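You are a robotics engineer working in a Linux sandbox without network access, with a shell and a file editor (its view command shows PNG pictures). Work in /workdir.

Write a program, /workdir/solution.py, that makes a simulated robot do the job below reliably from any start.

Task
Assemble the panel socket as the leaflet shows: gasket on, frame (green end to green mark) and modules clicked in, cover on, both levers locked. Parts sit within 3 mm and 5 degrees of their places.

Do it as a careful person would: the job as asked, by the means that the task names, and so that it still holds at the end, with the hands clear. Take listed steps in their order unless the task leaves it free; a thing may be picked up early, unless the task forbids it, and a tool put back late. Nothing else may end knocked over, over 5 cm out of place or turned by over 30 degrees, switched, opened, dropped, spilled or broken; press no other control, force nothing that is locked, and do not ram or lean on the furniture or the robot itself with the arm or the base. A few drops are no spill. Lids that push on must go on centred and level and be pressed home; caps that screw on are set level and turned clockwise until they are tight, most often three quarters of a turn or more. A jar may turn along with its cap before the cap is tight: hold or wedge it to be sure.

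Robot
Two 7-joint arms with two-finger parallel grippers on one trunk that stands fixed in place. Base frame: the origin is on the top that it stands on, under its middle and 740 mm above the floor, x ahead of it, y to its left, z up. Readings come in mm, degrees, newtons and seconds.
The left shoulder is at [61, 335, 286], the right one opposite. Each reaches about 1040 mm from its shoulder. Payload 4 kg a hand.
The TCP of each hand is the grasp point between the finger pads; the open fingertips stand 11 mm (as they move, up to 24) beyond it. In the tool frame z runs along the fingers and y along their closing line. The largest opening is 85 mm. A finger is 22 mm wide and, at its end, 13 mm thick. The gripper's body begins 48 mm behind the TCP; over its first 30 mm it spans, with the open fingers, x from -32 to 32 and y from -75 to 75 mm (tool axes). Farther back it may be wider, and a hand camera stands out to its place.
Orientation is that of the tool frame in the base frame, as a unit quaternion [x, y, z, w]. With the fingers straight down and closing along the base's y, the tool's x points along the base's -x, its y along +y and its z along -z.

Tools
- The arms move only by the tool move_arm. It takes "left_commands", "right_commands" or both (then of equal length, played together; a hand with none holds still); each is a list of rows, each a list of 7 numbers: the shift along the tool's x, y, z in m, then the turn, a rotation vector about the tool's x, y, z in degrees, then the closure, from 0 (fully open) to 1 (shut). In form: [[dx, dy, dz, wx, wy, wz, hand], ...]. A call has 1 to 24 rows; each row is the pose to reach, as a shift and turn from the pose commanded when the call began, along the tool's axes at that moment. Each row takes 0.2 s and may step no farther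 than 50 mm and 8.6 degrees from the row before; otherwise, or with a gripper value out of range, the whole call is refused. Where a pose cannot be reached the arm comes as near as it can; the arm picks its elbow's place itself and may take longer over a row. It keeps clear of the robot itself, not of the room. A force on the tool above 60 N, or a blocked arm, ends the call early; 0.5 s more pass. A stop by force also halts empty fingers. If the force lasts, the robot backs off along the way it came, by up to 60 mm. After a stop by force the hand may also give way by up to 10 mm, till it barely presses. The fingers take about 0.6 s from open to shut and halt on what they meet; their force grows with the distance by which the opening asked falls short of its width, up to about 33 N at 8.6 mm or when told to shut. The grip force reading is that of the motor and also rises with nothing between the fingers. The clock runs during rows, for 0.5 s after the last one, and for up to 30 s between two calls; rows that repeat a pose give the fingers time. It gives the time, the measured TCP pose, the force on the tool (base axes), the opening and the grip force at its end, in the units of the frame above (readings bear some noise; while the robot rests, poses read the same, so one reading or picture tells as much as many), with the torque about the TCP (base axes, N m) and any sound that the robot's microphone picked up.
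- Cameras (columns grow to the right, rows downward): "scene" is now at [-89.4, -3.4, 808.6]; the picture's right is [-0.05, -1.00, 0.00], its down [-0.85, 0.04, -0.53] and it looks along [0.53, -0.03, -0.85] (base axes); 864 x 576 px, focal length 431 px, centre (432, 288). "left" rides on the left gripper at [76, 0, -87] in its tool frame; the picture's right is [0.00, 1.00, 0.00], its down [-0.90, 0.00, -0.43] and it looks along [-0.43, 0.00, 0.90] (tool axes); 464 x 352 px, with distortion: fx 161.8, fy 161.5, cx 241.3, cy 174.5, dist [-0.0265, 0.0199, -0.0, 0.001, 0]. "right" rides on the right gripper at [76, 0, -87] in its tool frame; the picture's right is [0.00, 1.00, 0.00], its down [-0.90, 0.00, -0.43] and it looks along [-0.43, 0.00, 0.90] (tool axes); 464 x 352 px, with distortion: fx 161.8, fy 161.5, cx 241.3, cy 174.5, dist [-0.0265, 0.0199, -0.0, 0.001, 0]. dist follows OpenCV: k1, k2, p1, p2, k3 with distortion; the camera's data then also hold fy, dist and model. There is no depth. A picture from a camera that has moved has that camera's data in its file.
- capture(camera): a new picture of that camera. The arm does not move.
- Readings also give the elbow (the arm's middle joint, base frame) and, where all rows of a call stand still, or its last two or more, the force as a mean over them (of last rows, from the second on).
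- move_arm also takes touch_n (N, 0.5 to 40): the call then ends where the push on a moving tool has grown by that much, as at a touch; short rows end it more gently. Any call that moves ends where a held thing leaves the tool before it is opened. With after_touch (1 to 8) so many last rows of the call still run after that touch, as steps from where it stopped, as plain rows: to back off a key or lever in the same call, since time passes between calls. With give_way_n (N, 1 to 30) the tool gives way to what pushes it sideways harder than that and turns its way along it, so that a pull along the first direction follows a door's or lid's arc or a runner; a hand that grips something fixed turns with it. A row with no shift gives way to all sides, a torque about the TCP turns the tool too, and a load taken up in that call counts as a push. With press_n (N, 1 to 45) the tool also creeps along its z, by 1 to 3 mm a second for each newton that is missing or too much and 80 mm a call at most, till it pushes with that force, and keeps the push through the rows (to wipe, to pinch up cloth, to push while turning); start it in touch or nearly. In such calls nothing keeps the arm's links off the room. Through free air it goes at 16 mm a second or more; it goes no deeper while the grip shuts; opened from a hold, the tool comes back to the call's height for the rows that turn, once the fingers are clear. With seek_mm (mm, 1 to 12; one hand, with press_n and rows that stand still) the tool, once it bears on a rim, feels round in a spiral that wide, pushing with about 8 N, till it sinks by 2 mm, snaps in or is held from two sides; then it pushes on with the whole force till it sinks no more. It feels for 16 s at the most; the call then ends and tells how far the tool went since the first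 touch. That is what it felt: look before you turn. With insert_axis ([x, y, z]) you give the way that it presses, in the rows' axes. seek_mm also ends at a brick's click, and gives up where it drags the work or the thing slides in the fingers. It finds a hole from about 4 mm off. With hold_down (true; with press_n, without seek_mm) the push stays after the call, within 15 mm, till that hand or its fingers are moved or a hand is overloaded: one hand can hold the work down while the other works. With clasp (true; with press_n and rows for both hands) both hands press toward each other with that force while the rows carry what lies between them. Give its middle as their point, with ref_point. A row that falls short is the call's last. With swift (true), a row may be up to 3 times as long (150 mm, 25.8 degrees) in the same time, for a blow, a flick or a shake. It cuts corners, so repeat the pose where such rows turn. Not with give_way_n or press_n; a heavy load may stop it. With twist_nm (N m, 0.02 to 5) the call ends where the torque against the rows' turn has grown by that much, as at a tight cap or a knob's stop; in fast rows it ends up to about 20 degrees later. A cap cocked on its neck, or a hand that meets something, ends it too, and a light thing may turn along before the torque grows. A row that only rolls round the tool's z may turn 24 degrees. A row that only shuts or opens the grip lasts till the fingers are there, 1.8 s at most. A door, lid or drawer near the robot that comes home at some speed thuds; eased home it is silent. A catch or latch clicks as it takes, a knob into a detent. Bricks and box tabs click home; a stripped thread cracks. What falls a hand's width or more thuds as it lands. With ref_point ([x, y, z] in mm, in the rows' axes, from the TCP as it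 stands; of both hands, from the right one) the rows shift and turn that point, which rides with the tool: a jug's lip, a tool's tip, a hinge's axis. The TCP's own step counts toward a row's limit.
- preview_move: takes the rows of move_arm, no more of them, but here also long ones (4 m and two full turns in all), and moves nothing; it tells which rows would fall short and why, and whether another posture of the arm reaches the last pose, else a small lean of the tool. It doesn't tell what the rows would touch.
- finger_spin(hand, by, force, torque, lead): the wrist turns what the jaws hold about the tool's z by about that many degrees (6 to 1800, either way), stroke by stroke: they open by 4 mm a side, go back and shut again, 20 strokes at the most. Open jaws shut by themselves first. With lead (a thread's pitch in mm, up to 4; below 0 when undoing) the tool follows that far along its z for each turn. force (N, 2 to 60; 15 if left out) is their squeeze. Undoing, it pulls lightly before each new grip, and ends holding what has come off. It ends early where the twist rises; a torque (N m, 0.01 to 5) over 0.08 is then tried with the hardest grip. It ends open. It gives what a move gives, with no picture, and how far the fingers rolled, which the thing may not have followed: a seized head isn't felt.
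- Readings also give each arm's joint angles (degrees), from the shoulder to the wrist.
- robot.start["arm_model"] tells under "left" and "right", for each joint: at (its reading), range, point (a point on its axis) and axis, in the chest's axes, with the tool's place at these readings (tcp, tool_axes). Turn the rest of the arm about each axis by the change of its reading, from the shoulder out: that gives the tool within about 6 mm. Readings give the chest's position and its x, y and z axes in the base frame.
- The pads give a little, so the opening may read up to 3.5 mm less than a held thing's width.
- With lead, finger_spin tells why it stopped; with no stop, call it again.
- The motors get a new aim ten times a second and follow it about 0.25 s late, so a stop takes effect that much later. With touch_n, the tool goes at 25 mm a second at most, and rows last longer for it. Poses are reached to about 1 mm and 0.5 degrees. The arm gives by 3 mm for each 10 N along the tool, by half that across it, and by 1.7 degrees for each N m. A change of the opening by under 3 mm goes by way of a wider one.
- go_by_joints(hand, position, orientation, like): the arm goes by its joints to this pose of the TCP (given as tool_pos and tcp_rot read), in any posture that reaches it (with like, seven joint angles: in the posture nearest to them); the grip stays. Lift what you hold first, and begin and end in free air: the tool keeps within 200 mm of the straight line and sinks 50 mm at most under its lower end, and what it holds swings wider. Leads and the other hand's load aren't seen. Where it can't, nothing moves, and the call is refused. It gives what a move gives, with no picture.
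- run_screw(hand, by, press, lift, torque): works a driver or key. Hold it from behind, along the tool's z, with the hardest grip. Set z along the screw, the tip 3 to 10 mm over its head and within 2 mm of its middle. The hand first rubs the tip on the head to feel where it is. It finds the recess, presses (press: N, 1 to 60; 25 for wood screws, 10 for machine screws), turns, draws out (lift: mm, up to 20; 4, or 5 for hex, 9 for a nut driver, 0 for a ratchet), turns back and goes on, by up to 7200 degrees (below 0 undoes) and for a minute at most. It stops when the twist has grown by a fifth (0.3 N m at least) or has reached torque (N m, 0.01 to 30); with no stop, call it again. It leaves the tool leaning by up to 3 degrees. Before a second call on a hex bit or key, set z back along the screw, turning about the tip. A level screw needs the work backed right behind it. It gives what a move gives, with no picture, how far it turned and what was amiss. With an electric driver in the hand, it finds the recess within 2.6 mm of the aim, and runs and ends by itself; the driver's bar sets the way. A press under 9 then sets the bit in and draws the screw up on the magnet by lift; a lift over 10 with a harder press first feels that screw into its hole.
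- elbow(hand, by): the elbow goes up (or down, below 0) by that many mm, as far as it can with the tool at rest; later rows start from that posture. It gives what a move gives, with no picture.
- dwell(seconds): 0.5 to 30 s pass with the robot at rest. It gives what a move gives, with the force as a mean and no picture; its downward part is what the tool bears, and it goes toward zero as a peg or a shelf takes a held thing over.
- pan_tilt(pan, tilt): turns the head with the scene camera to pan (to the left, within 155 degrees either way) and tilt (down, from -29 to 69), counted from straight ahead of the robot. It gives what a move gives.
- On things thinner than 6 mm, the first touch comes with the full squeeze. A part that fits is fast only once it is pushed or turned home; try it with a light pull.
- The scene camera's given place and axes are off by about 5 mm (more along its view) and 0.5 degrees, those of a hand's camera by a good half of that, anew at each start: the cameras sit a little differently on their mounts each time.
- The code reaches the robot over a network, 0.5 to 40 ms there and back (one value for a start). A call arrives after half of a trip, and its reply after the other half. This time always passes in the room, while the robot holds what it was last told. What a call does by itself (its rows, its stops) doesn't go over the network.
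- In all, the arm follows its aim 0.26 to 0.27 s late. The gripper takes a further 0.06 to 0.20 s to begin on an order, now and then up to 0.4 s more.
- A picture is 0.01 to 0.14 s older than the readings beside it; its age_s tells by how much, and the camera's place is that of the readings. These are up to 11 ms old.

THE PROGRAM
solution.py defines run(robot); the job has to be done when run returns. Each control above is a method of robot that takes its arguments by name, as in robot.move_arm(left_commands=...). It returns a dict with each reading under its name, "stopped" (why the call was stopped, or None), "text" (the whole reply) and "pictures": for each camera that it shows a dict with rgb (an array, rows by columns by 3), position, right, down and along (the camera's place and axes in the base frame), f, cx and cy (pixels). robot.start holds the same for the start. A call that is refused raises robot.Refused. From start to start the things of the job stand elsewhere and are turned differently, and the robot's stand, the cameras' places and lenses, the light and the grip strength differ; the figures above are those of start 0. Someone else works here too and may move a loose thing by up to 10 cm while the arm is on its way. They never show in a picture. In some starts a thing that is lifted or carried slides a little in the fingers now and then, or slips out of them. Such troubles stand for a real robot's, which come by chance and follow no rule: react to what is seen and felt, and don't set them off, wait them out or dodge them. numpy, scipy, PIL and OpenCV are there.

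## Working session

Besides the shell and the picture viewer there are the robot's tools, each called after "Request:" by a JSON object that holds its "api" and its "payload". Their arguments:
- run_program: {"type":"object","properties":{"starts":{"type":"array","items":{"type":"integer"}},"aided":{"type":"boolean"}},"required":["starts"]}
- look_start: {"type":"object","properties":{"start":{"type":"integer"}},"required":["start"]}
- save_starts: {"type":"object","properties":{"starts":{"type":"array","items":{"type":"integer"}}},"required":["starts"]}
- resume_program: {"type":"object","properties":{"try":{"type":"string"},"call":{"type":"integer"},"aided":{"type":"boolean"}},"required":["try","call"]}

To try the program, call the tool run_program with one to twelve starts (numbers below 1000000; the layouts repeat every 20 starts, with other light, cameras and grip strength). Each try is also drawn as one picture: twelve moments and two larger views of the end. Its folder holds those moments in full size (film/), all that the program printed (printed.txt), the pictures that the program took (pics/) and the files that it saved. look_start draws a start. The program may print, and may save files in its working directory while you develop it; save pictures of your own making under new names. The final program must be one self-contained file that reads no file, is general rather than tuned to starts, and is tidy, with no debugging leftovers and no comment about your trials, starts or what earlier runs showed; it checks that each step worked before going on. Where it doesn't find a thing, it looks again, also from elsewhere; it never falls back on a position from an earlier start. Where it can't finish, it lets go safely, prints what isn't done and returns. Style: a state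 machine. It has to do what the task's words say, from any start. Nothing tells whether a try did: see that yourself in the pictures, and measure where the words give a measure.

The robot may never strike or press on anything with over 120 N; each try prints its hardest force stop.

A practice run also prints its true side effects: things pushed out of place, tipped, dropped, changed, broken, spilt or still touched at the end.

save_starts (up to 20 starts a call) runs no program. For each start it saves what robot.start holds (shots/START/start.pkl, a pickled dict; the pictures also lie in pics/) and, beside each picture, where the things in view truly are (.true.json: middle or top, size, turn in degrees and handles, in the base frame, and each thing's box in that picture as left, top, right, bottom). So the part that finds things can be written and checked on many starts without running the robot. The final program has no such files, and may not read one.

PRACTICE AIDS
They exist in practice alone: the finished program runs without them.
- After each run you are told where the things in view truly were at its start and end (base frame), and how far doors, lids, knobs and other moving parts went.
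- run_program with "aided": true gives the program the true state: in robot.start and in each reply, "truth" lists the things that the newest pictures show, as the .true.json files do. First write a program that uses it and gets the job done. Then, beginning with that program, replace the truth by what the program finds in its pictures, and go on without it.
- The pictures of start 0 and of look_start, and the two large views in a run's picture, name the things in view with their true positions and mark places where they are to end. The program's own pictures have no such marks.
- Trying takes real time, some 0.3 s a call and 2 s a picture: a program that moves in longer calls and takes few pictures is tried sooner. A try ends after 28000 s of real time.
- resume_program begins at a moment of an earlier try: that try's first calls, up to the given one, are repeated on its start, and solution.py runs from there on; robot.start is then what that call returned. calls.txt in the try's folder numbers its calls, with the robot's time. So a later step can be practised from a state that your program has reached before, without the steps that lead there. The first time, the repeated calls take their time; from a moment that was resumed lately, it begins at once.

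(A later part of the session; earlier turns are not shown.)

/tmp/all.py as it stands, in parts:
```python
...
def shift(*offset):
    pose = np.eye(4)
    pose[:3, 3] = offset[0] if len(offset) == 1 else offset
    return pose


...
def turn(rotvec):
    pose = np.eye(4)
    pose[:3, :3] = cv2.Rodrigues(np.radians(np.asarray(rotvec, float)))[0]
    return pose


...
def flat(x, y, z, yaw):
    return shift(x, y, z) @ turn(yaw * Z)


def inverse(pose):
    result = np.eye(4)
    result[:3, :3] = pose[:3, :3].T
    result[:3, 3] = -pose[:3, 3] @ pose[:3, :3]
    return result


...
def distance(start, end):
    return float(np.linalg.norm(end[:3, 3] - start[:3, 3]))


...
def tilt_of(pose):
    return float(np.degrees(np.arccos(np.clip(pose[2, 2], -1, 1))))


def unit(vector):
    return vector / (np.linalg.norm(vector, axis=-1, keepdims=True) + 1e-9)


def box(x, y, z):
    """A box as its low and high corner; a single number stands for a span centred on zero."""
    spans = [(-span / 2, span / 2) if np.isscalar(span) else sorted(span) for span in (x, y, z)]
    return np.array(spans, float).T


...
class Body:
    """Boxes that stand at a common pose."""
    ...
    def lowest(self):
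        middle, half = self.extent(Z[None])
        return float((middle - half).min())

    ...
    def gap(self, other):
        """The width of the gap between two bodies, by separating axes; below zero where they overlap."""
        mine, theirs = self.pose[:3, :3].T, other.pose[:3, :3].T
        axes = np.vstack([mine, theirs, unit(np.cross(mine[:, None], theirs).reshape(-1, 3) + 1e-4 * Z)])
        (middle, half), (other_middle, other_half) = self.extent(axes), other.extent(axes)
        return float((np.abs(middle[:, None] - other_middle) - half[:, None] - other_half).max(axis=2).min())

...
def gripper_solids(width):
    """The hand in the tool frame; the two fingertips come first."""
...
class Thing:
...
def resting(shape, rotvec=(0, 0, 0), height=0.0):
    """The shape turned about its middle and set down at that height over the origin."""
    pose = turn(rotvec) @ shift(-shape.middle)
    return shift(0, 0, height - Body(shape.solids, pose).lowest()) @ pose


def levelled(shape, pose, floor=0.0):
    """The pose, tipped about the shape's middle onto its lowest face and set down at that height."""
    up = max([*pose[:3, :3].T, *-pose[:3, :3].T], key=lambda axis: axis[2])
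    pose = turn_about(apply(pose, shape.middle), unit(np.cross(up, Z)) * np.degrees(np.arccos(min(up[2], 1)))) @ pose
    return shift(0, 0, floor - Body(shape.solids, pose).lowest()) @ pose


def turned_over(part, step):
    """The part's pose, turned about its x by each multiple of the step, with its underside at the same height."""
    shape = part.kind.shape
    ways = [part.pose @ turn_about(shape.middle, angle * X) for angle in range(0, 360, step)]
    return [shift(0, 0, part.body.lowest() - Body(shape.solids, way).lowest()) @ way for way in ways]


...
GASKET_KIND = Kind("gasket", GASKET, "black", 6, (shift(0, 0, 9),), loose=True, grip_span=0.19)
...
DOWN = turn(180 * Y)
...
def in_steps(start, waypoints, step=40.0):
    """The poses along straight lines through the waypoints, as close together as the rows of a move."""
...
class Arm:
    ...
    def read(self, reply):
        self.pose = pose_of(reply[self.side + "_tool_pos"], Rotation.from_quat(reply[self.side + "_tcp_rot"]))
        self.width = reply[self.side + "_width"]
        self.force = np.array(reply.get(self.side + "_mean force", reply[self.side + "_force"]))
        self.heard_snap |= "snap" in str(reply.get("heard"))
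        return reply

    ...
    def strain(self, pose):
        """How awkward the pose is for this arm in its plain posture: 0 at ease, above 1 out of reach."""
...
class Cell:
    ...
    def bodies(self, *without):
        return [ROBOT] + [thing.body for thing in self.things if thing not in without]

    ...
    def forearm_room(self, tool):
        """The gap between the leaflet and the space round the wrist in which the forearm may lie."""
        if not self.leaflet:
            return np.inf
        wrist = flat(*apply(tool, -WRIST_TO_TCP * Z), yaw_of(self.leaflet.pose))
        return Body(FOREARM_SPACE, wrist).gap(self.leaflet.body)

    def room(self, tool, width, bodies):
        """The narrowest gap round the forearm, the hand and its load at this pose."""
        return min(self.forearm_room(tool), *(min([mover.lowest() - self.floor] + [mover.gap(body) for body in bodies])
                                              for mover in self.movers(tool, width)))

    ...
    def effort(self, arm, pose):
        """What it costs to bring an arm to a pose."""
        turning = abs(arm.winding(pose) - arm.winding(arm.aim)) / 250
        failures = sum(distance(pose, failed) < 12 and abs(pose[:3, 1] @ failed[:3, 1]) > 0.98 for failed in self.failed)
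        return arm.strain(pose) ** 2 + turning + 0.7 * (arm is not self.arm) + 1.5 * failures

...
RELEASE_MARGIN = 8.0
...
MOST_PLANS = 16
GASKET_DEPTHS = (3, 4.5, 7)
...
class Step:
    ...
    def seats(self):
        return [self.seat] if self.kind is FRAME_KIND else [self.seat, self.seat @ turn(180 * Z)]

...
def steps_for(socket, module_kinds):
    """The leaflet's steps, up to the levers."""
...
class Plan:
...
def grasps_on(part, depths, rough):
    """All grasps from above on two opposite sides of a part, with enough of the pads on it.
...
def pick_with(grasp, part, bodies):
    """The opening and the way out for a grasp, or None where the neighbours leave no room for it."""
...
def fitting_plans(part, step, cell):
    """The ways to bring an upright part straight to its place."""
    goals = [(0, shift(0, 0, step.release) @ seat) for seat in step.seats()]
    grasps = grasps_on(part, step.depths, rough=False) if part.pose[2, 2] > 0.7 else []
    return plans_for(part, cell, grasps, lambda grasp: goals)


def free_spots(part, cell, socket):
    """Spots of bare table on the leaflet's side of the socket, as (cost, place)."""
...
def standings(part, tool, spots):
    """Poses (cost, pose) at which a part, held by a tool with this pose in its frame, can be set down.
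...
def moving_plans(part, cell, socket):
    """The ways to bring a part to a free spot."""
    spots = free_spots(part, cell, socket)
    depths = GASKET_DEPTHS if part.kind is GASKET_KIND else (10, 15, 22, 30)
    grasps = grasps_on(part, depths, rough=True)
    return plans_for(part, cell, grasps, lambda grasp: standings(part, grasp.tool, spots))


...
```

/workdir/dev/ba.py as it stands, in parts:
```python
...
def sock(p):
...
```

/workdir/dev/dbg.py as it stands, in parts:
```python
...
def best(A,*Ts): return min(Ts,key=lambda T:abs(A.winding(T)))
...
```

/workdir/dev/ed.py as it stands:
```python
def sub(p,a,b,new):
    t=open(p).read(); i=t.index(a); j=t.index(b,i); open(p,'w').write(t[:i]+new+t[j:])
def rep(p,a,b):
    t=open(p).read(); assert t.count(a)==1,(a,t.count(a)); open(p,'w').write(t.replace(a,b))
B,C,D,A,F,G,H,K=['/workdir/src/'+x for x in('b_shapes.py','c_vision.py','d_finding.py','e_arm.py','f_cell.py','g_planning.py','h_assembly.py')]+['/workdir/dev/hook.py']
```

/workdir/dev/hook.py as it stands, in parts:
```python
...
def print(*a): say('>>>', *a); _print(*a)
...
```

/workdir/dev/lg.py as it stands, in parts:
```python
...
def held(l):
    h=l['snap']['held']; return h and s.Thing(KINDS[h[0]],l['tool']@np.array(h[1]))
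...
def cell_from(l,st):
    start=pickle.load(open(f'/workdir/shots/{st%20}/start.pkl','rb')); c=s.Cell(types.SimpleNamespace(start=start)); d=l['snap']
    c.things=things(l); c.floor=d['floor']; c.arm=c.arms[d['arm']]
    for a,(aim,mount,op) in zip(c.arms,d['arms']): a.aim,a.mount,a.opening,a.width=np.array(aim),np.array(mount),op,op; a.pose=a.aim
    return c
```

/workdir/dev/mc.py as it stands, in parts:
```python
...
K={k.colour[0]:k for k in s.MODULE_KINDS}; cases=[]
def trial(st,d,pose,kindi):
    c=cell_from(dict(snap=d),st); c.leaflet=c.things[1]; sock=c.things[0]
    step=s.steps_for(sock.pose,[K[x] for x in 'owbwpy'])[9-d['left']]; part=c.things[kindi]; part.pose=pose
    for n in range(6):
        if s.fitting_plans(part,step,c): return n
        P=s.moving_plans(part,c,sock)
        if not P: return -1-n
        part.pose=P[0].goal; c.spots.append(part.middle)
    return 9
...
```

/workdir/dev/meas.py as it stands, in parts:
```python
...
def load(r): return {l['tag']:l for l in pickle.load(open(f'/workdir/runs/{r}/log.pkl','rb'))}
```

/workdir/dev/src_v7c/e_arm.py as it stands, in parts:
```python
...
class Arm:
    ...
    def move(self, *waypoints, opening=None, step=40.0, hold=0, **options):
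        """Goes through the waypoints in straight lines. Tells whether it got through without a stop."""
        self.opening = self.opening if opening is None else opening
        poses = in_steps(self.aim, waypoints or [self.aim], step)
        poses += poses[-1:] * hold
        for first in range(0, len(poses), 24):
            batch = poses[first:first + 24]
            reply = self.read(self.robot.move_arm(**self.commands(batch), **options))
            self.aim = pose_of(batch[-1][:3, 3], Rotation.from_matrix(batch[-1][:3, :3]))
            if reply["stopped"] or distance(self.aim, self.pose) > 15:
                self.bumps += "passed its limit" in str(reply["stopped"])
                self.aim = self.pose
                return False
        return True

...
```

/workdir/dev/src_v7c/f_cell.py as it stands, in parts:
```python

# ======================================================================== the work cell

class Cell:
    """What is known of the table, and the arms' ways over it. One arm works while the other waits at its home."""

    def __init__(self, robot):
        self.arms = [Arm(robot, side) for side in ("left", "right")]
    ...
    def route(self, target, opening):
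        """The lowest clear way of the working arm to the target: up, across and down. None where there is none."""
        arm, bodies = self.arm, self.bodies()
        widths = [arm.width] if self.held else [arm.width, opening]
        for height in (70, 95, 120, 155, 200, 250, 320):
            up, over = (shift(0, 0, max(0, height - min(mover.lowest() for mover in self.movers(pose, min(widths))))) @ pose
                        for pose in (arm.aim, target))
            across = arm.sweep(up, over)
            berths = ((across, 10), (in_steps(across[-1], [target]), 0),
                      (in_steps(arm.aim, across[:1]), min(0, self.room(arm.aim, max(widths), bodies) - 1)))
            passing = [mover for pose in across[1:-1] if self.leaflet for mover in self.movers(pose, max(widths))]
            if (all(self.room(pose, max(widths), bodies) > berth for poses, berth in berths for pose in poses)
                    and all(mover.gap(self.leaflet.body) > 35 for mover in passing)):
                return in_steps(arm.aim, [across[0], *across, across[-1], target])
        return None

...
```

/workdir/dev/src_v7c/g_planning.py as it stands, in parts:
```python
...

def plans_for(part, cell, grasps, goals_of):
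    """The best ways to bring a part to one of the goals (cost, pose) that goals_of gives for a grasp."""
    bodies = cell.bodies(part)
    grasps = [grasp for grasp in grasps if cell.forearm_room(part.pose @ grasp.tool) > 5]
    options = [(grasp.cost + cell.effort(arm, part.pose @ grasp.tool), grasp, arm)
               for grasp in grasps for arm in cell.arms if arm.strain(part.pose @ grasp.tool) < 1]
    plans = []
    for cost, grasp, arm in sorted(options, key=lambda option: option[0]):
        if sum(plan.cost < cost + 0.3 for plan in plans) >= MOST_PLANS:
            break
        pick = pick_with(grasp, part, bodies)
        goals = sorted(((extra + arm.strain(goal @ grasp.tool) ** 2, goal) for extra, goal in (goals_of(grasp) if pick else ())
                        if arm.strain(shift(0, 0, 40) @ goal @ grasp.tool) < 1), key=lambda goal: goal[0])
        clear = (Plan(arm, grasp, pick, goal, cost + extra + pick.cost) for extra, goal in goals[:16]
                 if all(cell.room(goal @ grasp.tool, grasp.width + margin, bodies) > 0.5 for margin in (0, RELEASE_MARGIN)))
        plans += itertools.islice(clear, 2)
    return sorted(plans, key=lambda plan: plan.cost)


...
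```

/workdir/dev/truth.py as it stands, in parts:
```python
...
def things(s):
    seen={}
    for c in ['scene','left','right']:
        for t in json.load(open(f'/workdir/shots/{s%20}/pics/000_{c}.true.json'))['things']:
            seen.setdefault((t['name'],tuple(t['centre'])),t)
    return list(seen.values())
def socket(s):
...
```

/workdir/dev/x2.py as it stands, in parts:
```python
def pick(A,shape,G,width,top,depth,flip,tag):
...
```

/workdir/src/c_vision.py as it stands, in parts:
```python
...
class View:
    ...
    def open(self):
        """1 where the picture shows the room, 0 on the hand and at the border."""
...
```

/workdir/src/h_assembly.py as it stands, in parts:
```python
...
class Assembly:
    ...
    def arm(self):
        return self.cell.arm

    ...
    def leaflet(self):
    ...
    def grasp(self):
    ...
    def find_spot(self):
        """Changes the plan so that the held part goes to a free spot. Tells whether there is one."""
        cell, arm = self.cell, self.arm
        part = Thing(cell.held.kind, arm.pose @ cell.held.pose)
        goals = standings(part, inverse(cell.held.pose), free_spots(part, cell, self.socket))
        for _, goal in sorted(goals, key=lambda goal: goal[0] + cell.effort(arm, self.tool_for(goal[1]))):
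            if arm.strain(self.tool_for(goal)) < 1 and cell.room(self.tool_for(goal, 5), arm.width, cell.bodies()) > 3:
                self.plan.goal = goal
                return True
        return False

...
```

```bash
cd /workdir/dev; export OMP_NUM_THREADS=1; python3 - <<'EOF'
from ed import *
rep(A,"""            batch = poses[first:first + 24]
""","""            batch = poses[first:first + 24]
            leeway = 15 + 0.03 * distance(self.aim, batch[-1])
""")
rep(A,"distance(self.aim, self.pose) > 15:","distance(self.aim, self.pose) > leeway:")
rep(F,"""        for height in (70, 95, 120, 155, 200, 250, 320):
""","""        for berth, height in [(10, height) for height in ROUTE_HEIGHTS] + [(1, height) for height in ROUTE_HEIGHTS[3:]]:
""")
rep(F,"""            berths = ((across, 10), (in_steps(across[-1], [target]), 0),
                      (in_steps(arm.aim, across[:1]), min(0, self.room(arm.aim, max(widths), bodies) - 1)))
""","""            legs = ((across, berth), (in_steps(across[-1], [target]), 0),
                    (in_steps(arm.aim, across[:1]), min(0, self.room(arm.aim, max(widths), bodies) - 1)))
""")
rep(F,"> berth for poses, berth in berths for pose in poses)","> least for poses, least in legs for pose in poses)")
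rep(F,"""# ======================================================================== the work cell

""","""# ======================================================================== the work cell

ROUTE_HEIGHTS = (70, 95, 120, 155, 200, 250, 320)


""")
EOF
cat > y5.py <<'EOF'
import sys; A=sys.argv[:]; sys.argv=['',1,1]
from mc import *
import cProfile,pstats
C=pickle.load(open(f'/tmp/mc{A[1]}.pkl','rb'))
for k in map(int,A[2:]):
    st,d,pose,i,r=C[k]
    c=cell_from(dict(snap=d),st); c.leaflet=c.things[1]; sock=c.things[0]
    step=s.steps_for(sock.pose,[K[x] for x in 'owbwpy'])[9-d['left']]; part=c.things[i]; part.pose=pose
    print('case',k,st,'socket',sock.pose[:2,3])
    for n in range(4):
        if s.fitting_plans(part,step,c): print(' fits'); break
        pr=cProfile.Profile(); t0=time.time(); P=pr.runcall(s.moving_plans,part,c,sock) if n==0 and k==int(A[2]) else s.moving_plans(part,c,sock)
        if n==0 and k==int(A[2]): pstats.Stats(pr).sort_stats('cumtime').print_stats(14)
        print('  spots',[(round(a,1),b[:2].round()) for a,b in s.free_spots(part,c,sock)],f'{time.time()-t0:.0f}s',len(P))
        for p in P[:2]: print('   ',p.arm.side,f'c{p.cost:.1f} g{p.grasp.cost:.1f} p{p.pick.cost:.1f} lean{180-s.tilt_of(part.pose@p.grasp.tool):.0f}->{180-s.tilt_of(p.goal@p.grasp.tool):.0f} w{p.grasp.width:.0f}',part.pose[2,:3].round(),'->',p.goal[2,:3].round(),p.goal[:2,3].round())
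        if not P: break
        part.pose=P[0].goal; c.spots.append(part.middle)
EOF
python3 y5.py 1 15 16 2>&1 | cut -c1-200
```

```text
case 15 40 socket [459.5 -35.4]
         42040984 function calls (42007664 primitive calls) in 64.029 seconds

   Ordered by: cumulative time
   List reduced from 141 to 14 due to restriction <14>

   ncalls  tottime  percall  cumtime  percall filename:lineno(function)
        1    0.001    0.001   64.030   64.030 all:1509(moving_plans)
        1    0.093    0.093   62.854   62.854 all:1448(plans_for)
   220223    5.155    0.000   45.572    0.000 all:133(gap)
     2716    0.050    0.000   28.980    0.011 all:1461(<genexpr>)
     8294    0.015    0.000   28.931    0.003 {built-in method builtins.all}
    16843    0.070    0.000   28.915    0.002 all:1462(<genexpr>)
     8799    0.074    0.000   28.846    0.003 all:1185(room)
     1961    0.281    0.000   23.956    0.012 all:1412(pick_with)
    17598    0.182    0.000   23.939    0.001 all:1187(<genexpr>)
158611/125291    0.127    0.000   15.958    0.000 {built-in method builtins.min}
   451435    5.553    0.000   14.396    0.000 all:120(extent)
    13634    0.083    0.000   10.294    0.001 all:1421(room_round)


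  spots [(np.float64(0.4), array([353.,  71.])), (np.float64(0.4), array([300.,  18.])), (np.float64(0.4), array([407., 124.]))] 65s 755
    left c5.5 g0.0 p0.0 lean0->0 w30 [1. 0. 0.] -> [1. 0. 0.] [364.  58.]
    left c5.5 g0.0 p0.0 lean0->0 w30 [1. 0. 0.] -> [1. 0. 0.] [370.  69.]
  spots [(np.float64(0.4), array([300.,  18.])), (np.float64(0.4), array([407., 124.])), (np.float64(0.9), array([ 124., -124.]))] 25s 1167
    left c5.4 g0.0 p0.0 lean0->0 w30 [1. 0. 0.] -> [1. 0. 0.] [311.   5.]
    left c5.4 g0.0 p0.0 lean0->0 w30 [1. 0. 0.] -> [1. 0. 0.] [317.  16.]
  spots [(np.float64(0.4), array([407., 124.])), (np.float64(0.9), array([ 124., -124.])), (np.float64(0.9), array([353.,  71.]))] 21s 1148
    left c5.5 g0.0 p0.0 lean0->0 w30 [1. 0. 0.] -> [1. 0. 0.] [418. 111.]
    left c5.5 g0.0 p0.0 lean0->0 w30 [1. 0. 0.] -> [1. 0. 0.] [423. 122.]
  spots [(np.float64(0.9), array([ 124., -124.])), (np.float64(0.9), array([353.,  71.])), (np.float64(0.9), array([300.,  18.]))] 23s 1134
    left c5.9 g0.0 p0.0 lean0->0 w30 [1. 0. 0.] -> [1. 0. 0.] [ 135. -137.]
    left c5.9 g0.0 p0.0 lean0->0 w30 [1. 0. 0.] -> [1. 0. 0.] [ 141. -125.]
case 16 36 socket [530.4 -35.1]
  spots [(np.float64(1.1), array([ 495., -247.])), (np.float64(1.2), array([ 354., -106.])), (np.float64(1.2), array([ 548., -300.]))] 44s 2144
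    right c6.3 g0.0 p0.0 lean0->0 w15 [ 0. -1.  0.] -> [ 0. -1.  0.] [ 510. -239.]
    right c6.3 g0.0 p0.0 lean0->0 w15 [ 0. -1.  0.] -> [ 0. -1.  0.] [ 500. -231.]
  spots [(np.float64(1.2), array([ 354., -106.])), (np.float64(1.2), array([ 548., -300.])), (np.float64(1.4), array([ 601., -353.]))] 48s 2382
    right c6.2 g0.0 p0.0 lean0->0 w15 [ 0. -1.  0.] -> [ 0. -1.  0.] [369. -98.]
    right c6.2 g0.0 p0.0 lean0->0 w15 [ 0. -1.  0.] -> [ 0. -1.  0.] [358. -90.]
  spots [(np.float64(1.2), array([ 548., -300.])), (np.float64(1.4), array([ 601., -353.])), (np.float64(1.6), array([ 495., -247.]))] 62s 2980
    right c6.3 g0.0 p0.0 lean0->0 w15 [ 0. -1.  0.] -> [ 0. -1.  0.] [ 563. -292.]
    right c6.3 g0.0 p0.0 lean0->0 w15 [ 0. -1.  0.] -> [ 0. -1.  0.] [ 553. -284.]
  spots [(np.float64(1.4), array([ 601., -353.])), (np.float64(1.6), array([ 495., -247.])), (np.float64(1.7), array([ 354., -106.]))] 33s 2136
    right c6.4 g0.0 p0.0 lean0->0 w15 [ 0. -1.  0.] -> [ 0. -1.  0.] [ 616. -345.]
    right c6.4 g0.0 p0.0 lean0->0 w15 [ 0. -1.  0.] -> [ 0. -1.  0.] [ 606. -337.]
```

```bash
cd /workdir/dev; export OMP_NUM_THREADS=1; cat > y6.py <<'EOF'
import sys; A=sys.argv[:]; sys.argv=['',1,1]
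from mc import *
import collections
C=pickle.load(open(f'/tmp/mc{A[1]}.pkl','rb'))
for k in map(int,A[2:]):
    st,d,pose,i,r=C[k]
    c=cell_from(dict(snap=d),st); c.leaflet=c.things[1]; sock=c.things[0]; part=c.things[i]; part.pose=pose
    sp=s.free_spots(part,c,sock); 
    part.pose=s.shift(sp[0][1]-part.middle*[1,1,0])@s.levelled(part.kind.shape,pose)
    print('case',k,st,part.middle,[(round(a,1),b[:2].round()) for a,b in sp]); B=c.bodies(part); cnt=collections.Counter(); best=[]
    for g in s.grasps_on(part,(10,15,22,30),False):
        goals=[x for x in s.standings(part,g.tool,sp) if x[1][2,2]>.9]
        if not goals: continue
        tool=part.pose@g.tool; key=(round(180-s.tilt_of(tool)),round(180-s.tilt_of(goals[0][1]@g.tool)))
        arms=[a for a in c.arms if a.strain(tool)<1]
        if not arms: cnt[key,'strain']+=1; continue
        if c.forearm_room(tool)<=5: cnt[key,'forearm']+=1; continue
        p=s.pick_with(g,part,B)
        if not p: cnt[key,'pick',round(s.Body(s.gripper_solids(g.least_width),tool).lowest())]+=1; continue
        ok=[(e+a.strain(x@g.tool)**2+c.effort(a,tool),a.side) for e,x in goals for a in arms if a.strain(s.shift(0,0,40)@x@g.tool)<1 and all(c.room(x@g.tool,g.width+m,B)>.5 for m in(0,8))]
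        if not ok: cnt[key,'goal',round(s.Body(s.gripper_solids(g.width),goals[0][1]@g.tool).lowest())]+=1; continue
        cnt[key,'ok']+=1; best.append((round(g.cost+p.cost+min(ok)[0],1),round(g.cost,1),key,min(ok)))
    print(dict(cnt)); print(sorted(best)[:4])
EOF
python3 y6.py 1 15 16 2>&1 | sed 's/np.float64//g' | cut -c1-900
```

```text
case 15 40 [353.5  70.8   7.5] [((0.4), array([353.,  71.])), ((0.4), array([300.,  18.])), ((0.4), array([407., 124.]))]
{((60, 30), 'forearm'): 20, ((45, 45), 'forearm'): 20, ((30, 60), 'forearm'): 20}
[]
case 16 36 [ 495.2 -247.3   15.1] [((1.1), array([ 495., -247.])), ((1.2), array([ 354., -106.])), ((1.2), array([ 548., -300.]))]
{((60, 30), 'strain'): 40, ((45, 45), 'strain'): 40, ((30, 60), 'forearm'): 40}
[]
```

```bash
cd /workdir/dev; export OMP_NUM_THREADS=1; python3 - <<'EOF'
from ed import *
t=open(G).read(); i=t.index("def plans_for(")
open(G,'w').write(t[:i]+'''def holdable(goals, tool):
    """The goals (cost, pose) at which a tool with this pose in the part's frame has its fingers level and downward."""
    return [(cost, goal) for cost, goal in goals if goal[2] @ tool[:, 2] < -0.45 and abs(goal[2] @ tool[:, 1]) < 0.15]


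def plans_for(part, cell, grasps, goals):
    """The best ways to bring a part to one of the goals (cost, pose)."""
    bodies, options, plans = cell.bodies(part), [], []
    for grasp in grasps:
        tool, fitting = part.pose @ grasp.tool, holdable(goals, grasp.tool)
        for arm in cell.arms if fitting and cell.forearm_room(tool) > 5 else ():
            if arm.strain(tool) < 1:
                cost = grasp.cost + cell.effort(arm, tool)
                options.append((cost + min(extra for extra, _ in fitting), cost, grasp, arm, fitting))
    for least, cost, grasp, arm, fitting in sorted(options, key=lambda option: option[0]):
        if sum(plan.cost < least + 1 for plan in plans) >= MOST_PLANS:
            break
        pick = pick_with(grasp, part, bodies)
        ends = sorted(((extra + arm.strain(goal @ grasp.tool) ** 2, goal) for extra, goal in (fitting if pick else ())
                       if arm.strain(shift(0, 0, 40) @ goal @ grasp.tool) < 1), key=lambda end: end[0])
        clear = (Plan(arm, grasp, pick, goal, cost + extra + pick.cost) for extra, goal in ends[:16]
                 if all(cell.room(goal @ grasp.tool, grasp.width + margin, bodies) > 0.5 for margin in (0, RELEASE_MARGIN)))
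        plans += itertools.islice(clear, 2)
    return sorted(plans, key=lambda plan: plan.cost)


def fitting_plans(part, step, cell):
    """The ways to bring an upright part straight to its place."""
    goals = [(0, shift(0, 0, step.release) @ seat) for seat in step.seats()]
    return plans_for(part, cell, grasps_on(part, step.depths, rough=False) if part.pose[2, 2] > 0.7 else [], goals)


def free_spots(part, cell, socket):
    """Spots of bare table on the leaflet's side of the socket, as (cost, place)."""
    bodies, reach = cell.bodies(part), part.kind.shape.size
    spots = []
    for x, y in itertools.product(range(-300, 301, 25), range(0, 226, 25)):
        place = socket.pose @ shift(x, y, 0)
        room = min(Body(np.array([box(reach, reach, (0, 120))]), place).gap(body) for body in bodies)
        ease = min(arm.strain(shift(0, 0, 50) @ place @ turn(yaw * Z) @ DOWN) for arm in cell.arms for yaw in (0, 120, 240))
        shut_in = max(0, 110 - Body(np.array([box(1, 1, 1)]), place).gap(cell.leaflet.body)) / 50
        used = sum(np.linalg.norm(place[:2, 3] - spot[:2]) < 60 for spot in cell.spots)
        spots.append((max(0, 60 - room) / 15 + np.hypot(x, y) / 400 + 2 * ease ** 2 + shut_in + used / 2, place[:3, 3]))
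    best = []
    for cost, place in sorted(spots, key=lambda spot: spot[0]):
        if all(np.linalg.norm(place - other) > 70 for _, other in best):
            best.append((cost, place))
    return best[:4]


def turns_left(kind, up):
    """How many quarter turns a part needs that has this axis of its own upward."""
    x, y, z = np.round(up)
    if kind is GASKET_KIND:
        return 2 * abs(x) + abs(y)
    return 1 - z + (0 if kind.is_module else abs(y))


def turning_cost(part, cell, bodies):
    """How hard it is to take a part with the leaning grasp that gives it its next quarter turn."""
    shape, up = part.kind.shape, part.pose[2, :3]
    costs = [4.0]
    for side, flip in itertools.product([X, Y, Z, -X, -Y, -Z], (1, -1)):
        closing, ahead = flip * np.cross(up, side), -unit(up + side)
        if 1 < abs(closing) @ shape.span < 60 and turns_left(part.kind, side) < turns_left(part.kind, up):
            tool = shift(shape.middle - 20 * ahead + up * (abs(up) @ shape.span) / 2)
            tool[:3, :3] = np.column_stack([np.cross(closing, ahead), closing, ahead])
            strain = min(arm.strain(part.pose @ tool) for arm in cell.arms)
            costs += [2 * strain ** 2] if strain < 0.95 and cell.room(part.pose @ tool, 60, bodies) > 5 else []
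    return min(costs)


def standings(part, cell, socket):
    """Poses (cost, pose) at which a part can be set down: the more upright, or the easier to turn on, the better."""
    bodies, goals = cell.bodies(part), []
    rests = [resting(part.kind.shape, rotvec) for rotvec in (0 * X, 180 * X, 90 * X, -90 * X, 90 * Y, -90 * Y)]
    for (cost, place), rest, yaw in itertools.product(free_spots(part, cell, socket), rests, range(0, 360, 45)):
        stood, turns = Thing(part.kind, flat(*place, yaw) @ rest), turns_left(part.kind, rest[2, :3])
        goals.append((cost + (10 * turns + turning_cost(stood, cell, bodies) if turns else 0), stood.pose))
    return goals


def moving_plans(part, cell, socket):
    """The ways to bring a part to a free spot."""
    depths = GASKET_DEPTHS if part.kind is GASKET_KIND else (10, 15, 22, 30)
    return plans_for(part, cell, grasps_on(part, depths, rough=True), standings(part, cell, socket))
''')
rep(H,"goals = standings(part, inverse(cell.held.pose), free_spots(part, cell, self.socket))","goals = holdable(standings(part, cell, self.socket), inverse(cell.held.pose))")
t=open('mc.py').read().replace("    for n in range(6):\n","    if part.kind is s.GASKET_KIND: part.pose=max(s.turned_over(part,180),key=lambda w:w[2,2])\n    for n in range(6):\n").replace('02[57]*','02[578]*'); open('mc.py','w').write(t)
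EOF
python3 y5.py 1 15 16 13 30 2>&1 | sed 's/np.float64//g' | cut -c1-200 | grep -v "^$"
```

```text
case 15 40 socket [459.5 -35.4]
         4819060 function calls (4812887 primitive calls) in 8.852 seconds
   Ordered by: cumulative time
   List reduced from 146 to 14 due to restriction <14>
   ncalls  tottime  percall  cumtime  percall filename:lineno(function)
        1    0.002    0.002    8.853    8.853 all:1530(moving_plans)
        1    0.033    0.033    5.643    5.643 all:1453(plans_for)
    20807    0.484    0.000    4.568    0.000 all:133(gap)
        1    0.003    0.003    3.208    3.208 all:1520(standings)
      868    0.007    0.000    2.864    0.003 all:1185(room)
     1736    0.018    0.000    2.403    0.001 all:1187(<genexpr>)
      160    0.035    0.000    1.946    0.012 all:1506(turning_cost)
29878/23705    0.039    0.000    1.818    0.000 {built-in method builtins.min}
    10863    0.312    0.000    1.617    0.000 all:1121(strain)
    42567    0.618    0.000    1.546    0.000 all:120(extent)
      634    0.001    0.000    1.372    0.002 {built-in method builtins.all}
       72    0.002    0.000    1.357    0.019 all:1468(<genexpr>)
      786    0.003    0.000    1.354    0.002 all:1469(<genexpr>)
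  spots [((0.4), array([353.,  71.])), ((0.4), array([300.,  18.])), ((0.4), array([407., 124.])), ((0.9), array([ 124., -124.]))] 10s 18
    left c10.5 g0.0 p0.0 lean0->0 w30 [1. 0. 0.] -> [1. 0. 0.] [366.  83.]
    left c10.5 g0.0 p0.0 lean0->0 w30 [1. 0. 0.] -> [1. 0. 0.] [341.  59.]
  spots [((0.4), array([300.,  18.])), ((0.4), array([407., 124.])), ((0.9), array([ 124., -124.])), ((0.9), array([353.,  71.]))] 5s 16
    left c1.8 g1.0 p0.0 lean30->60 w30 [1. 0. 0.] -> [0. 0. 1.] [300.  18.]
    left c2.2 g1.3 p0.0 lean30->60 w30 [1. 0. 0.] -> [0. 0. 1.] [300.  18.]
 fits
case 16 36 socket [530.4 -35.1]
  spots [((1.1), array([ 495., -247.])), ((1.2), array([ 354., -106.])), ((1.2), array([ 548., -300.])), ((1.4), array([ 601., -353.]))] 5s 16
    right c11.3 g0.0 p0.0 lean0->0 w15 [ 0. -1.  0.] -> [ 0. -1.  0.] [ 507. -259.]
    right c11.3 g0.0 p0.0 lean0->0 w15 [ 0. -1.  0.] -> [ 0. -1.  0.] [ 495. -264.]
  spots [((1.2), array([ 354., -106.])), ((1.2), array([ 548., -300.])), ((1.4), array([ 601., -353.])), ((1.6), array([ 495., -247.]))] 6s 16
    right c2.7 g1.0 p0.0 lean30->60 w15 [ 0. -1.  0.] -> [0. 0. 1.] [ 354. -106.]
    right c2.8 g1.0 p0.0 lean30->60 w15 [ 0. -1.  0.] -> [0. 0. 1.] [ 601. -353.]
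 fits
case 13 36 socket [530.4 -35.1]
  spots [((1.1), array([ 495., -247.])), ((1.2), array([ 354., -106.])), ((1.2), array([ 548., -300.])), ((1.4), array([ 601., -353.]))] 10s 74
    right c23.1 g2.0 p0.0 lean0->0 w34 [ 0.  0. -1.] -> [ 0.  0. -1.] [ 495. -247.]
    right c23.1 g2.0 p0.0 lean0->0 w34 [ 0.  0. -1.] -> [ 0.  0. -1.] [ 495. -247.]
  spots [((1.2), array([ 354., -106.])), ((1.2), array([ 548., -300.])), ((1.4), array([ 601., -353.])), ((1.6), array([ 495., -247.]))] 9s 58
    right c12.6 g1.0 p0.0 lean30->60 w15 [ 0.  0. -1.] -> [ 0. -1.  0.] [342. -94.]
    right c12.7 g1.0 p0.0 lean30->60 w15 [ 0.  0. -1.] -> [ 0. -1.  0.] [ 601. -370.]
  spots [((1.2), array([ 548., -300.])), ((1.4), array([ 601., -353.])), ((1.6), array([ 495., -247.])), ((1.7), array([ 354., -106.]))] 5s 18
    right c2.8 g1.0 p0.0 lean30->60 w15 [ 0. -1.  0.] -> [0. 0. 1.] [ 601. -353.]
    right c2.8 g1.0 p0.0 lean30->60 w15 [ 0. -1.  0.] -> [0. 0. 1.] [ 601. -353.]
 fits
case 30 36 socket [530.4 -35.1]
  spots [((1.1), array([ 477., -230.])), ((1.2), array([ 531., -283.])), ((1.2), array([ 354., -106.])), ((1.3), array([ 584., -336.]))] 16s 151
    right c21.6 g0.5 p0.0 lean15->15 w15 [ 0.  0. -1.] -> [ 0.  0. -1.] [ 477. -230.]
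    right c21.6 g0.5 p0.0 lean15->15 w15 [ 0.  0. -1.] -> [ 0.  0. -1.] [ 477. -230.]
  spots [((1.2), array([ 531., -283.])), ((1.2), array([ 354., -106.])), ((1.3), array([ 584., -336.])), ((1.6), array([ 477., -230.]))] 10s 68
    right c12.6 g1.0 p0.0 lean30->60 w15 [ 0.  0. -1.] -> [ 0. -1.  0.] [342. -94.]
    right c12.9 g1.3 p0.0 lean30->60 w15 [ 0.  0. -1.] -> [ 0. -1.  0.] [342. -94.]
  spots [((1.2), array([ 531., -283.])), ((1.3), array([ 584., -336.])), ((1.6), array([ 477., -230.])), ((1.7), array([ 354., -106.]))] 6s 17
    right c2.7 g1.0 p0.0 lean30->60 w15 [ 0. -1.  0.] -> [0. 0. 1.] [ 584. -336.]
    right c2.7 g1.0 p0.0 lean30->60 w15 [ 0. -1.  0.] -> [0. 0. 1.] [ 584. -336.]
 fits
```

```bash
cd /workdir; ls; ls runs | tail -20; wc -l src/*.py; cat dev/build.sh
```

```text
__pycache__
dev
pics
runs
shots
solution.py
src
start0
026_start32
026_start34
026_start37
026_start39
027_start40
027_start41
027_start46
027_start49
027_start51
027_start52
027_start57
027_start59
028_start42
028_start43
028_start44
028_start45
028_start47
028_start48
028_start50
028_start53
     6 src/0_header.py
   141 src/a_geometry.py
   194 src/b_shapes.py
   258 src/c_vision.py
   385 src/d_finding.py
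   165 src/e_arm.py
   150 src/f_cell.py
   234 src/g_planning.py
   520 src/h_assembly.py
  2053 total
#!/bin/bash
cd /workdir; cat src/*.py "$@" > solution.py; python3 -m py_compile solution.py
```

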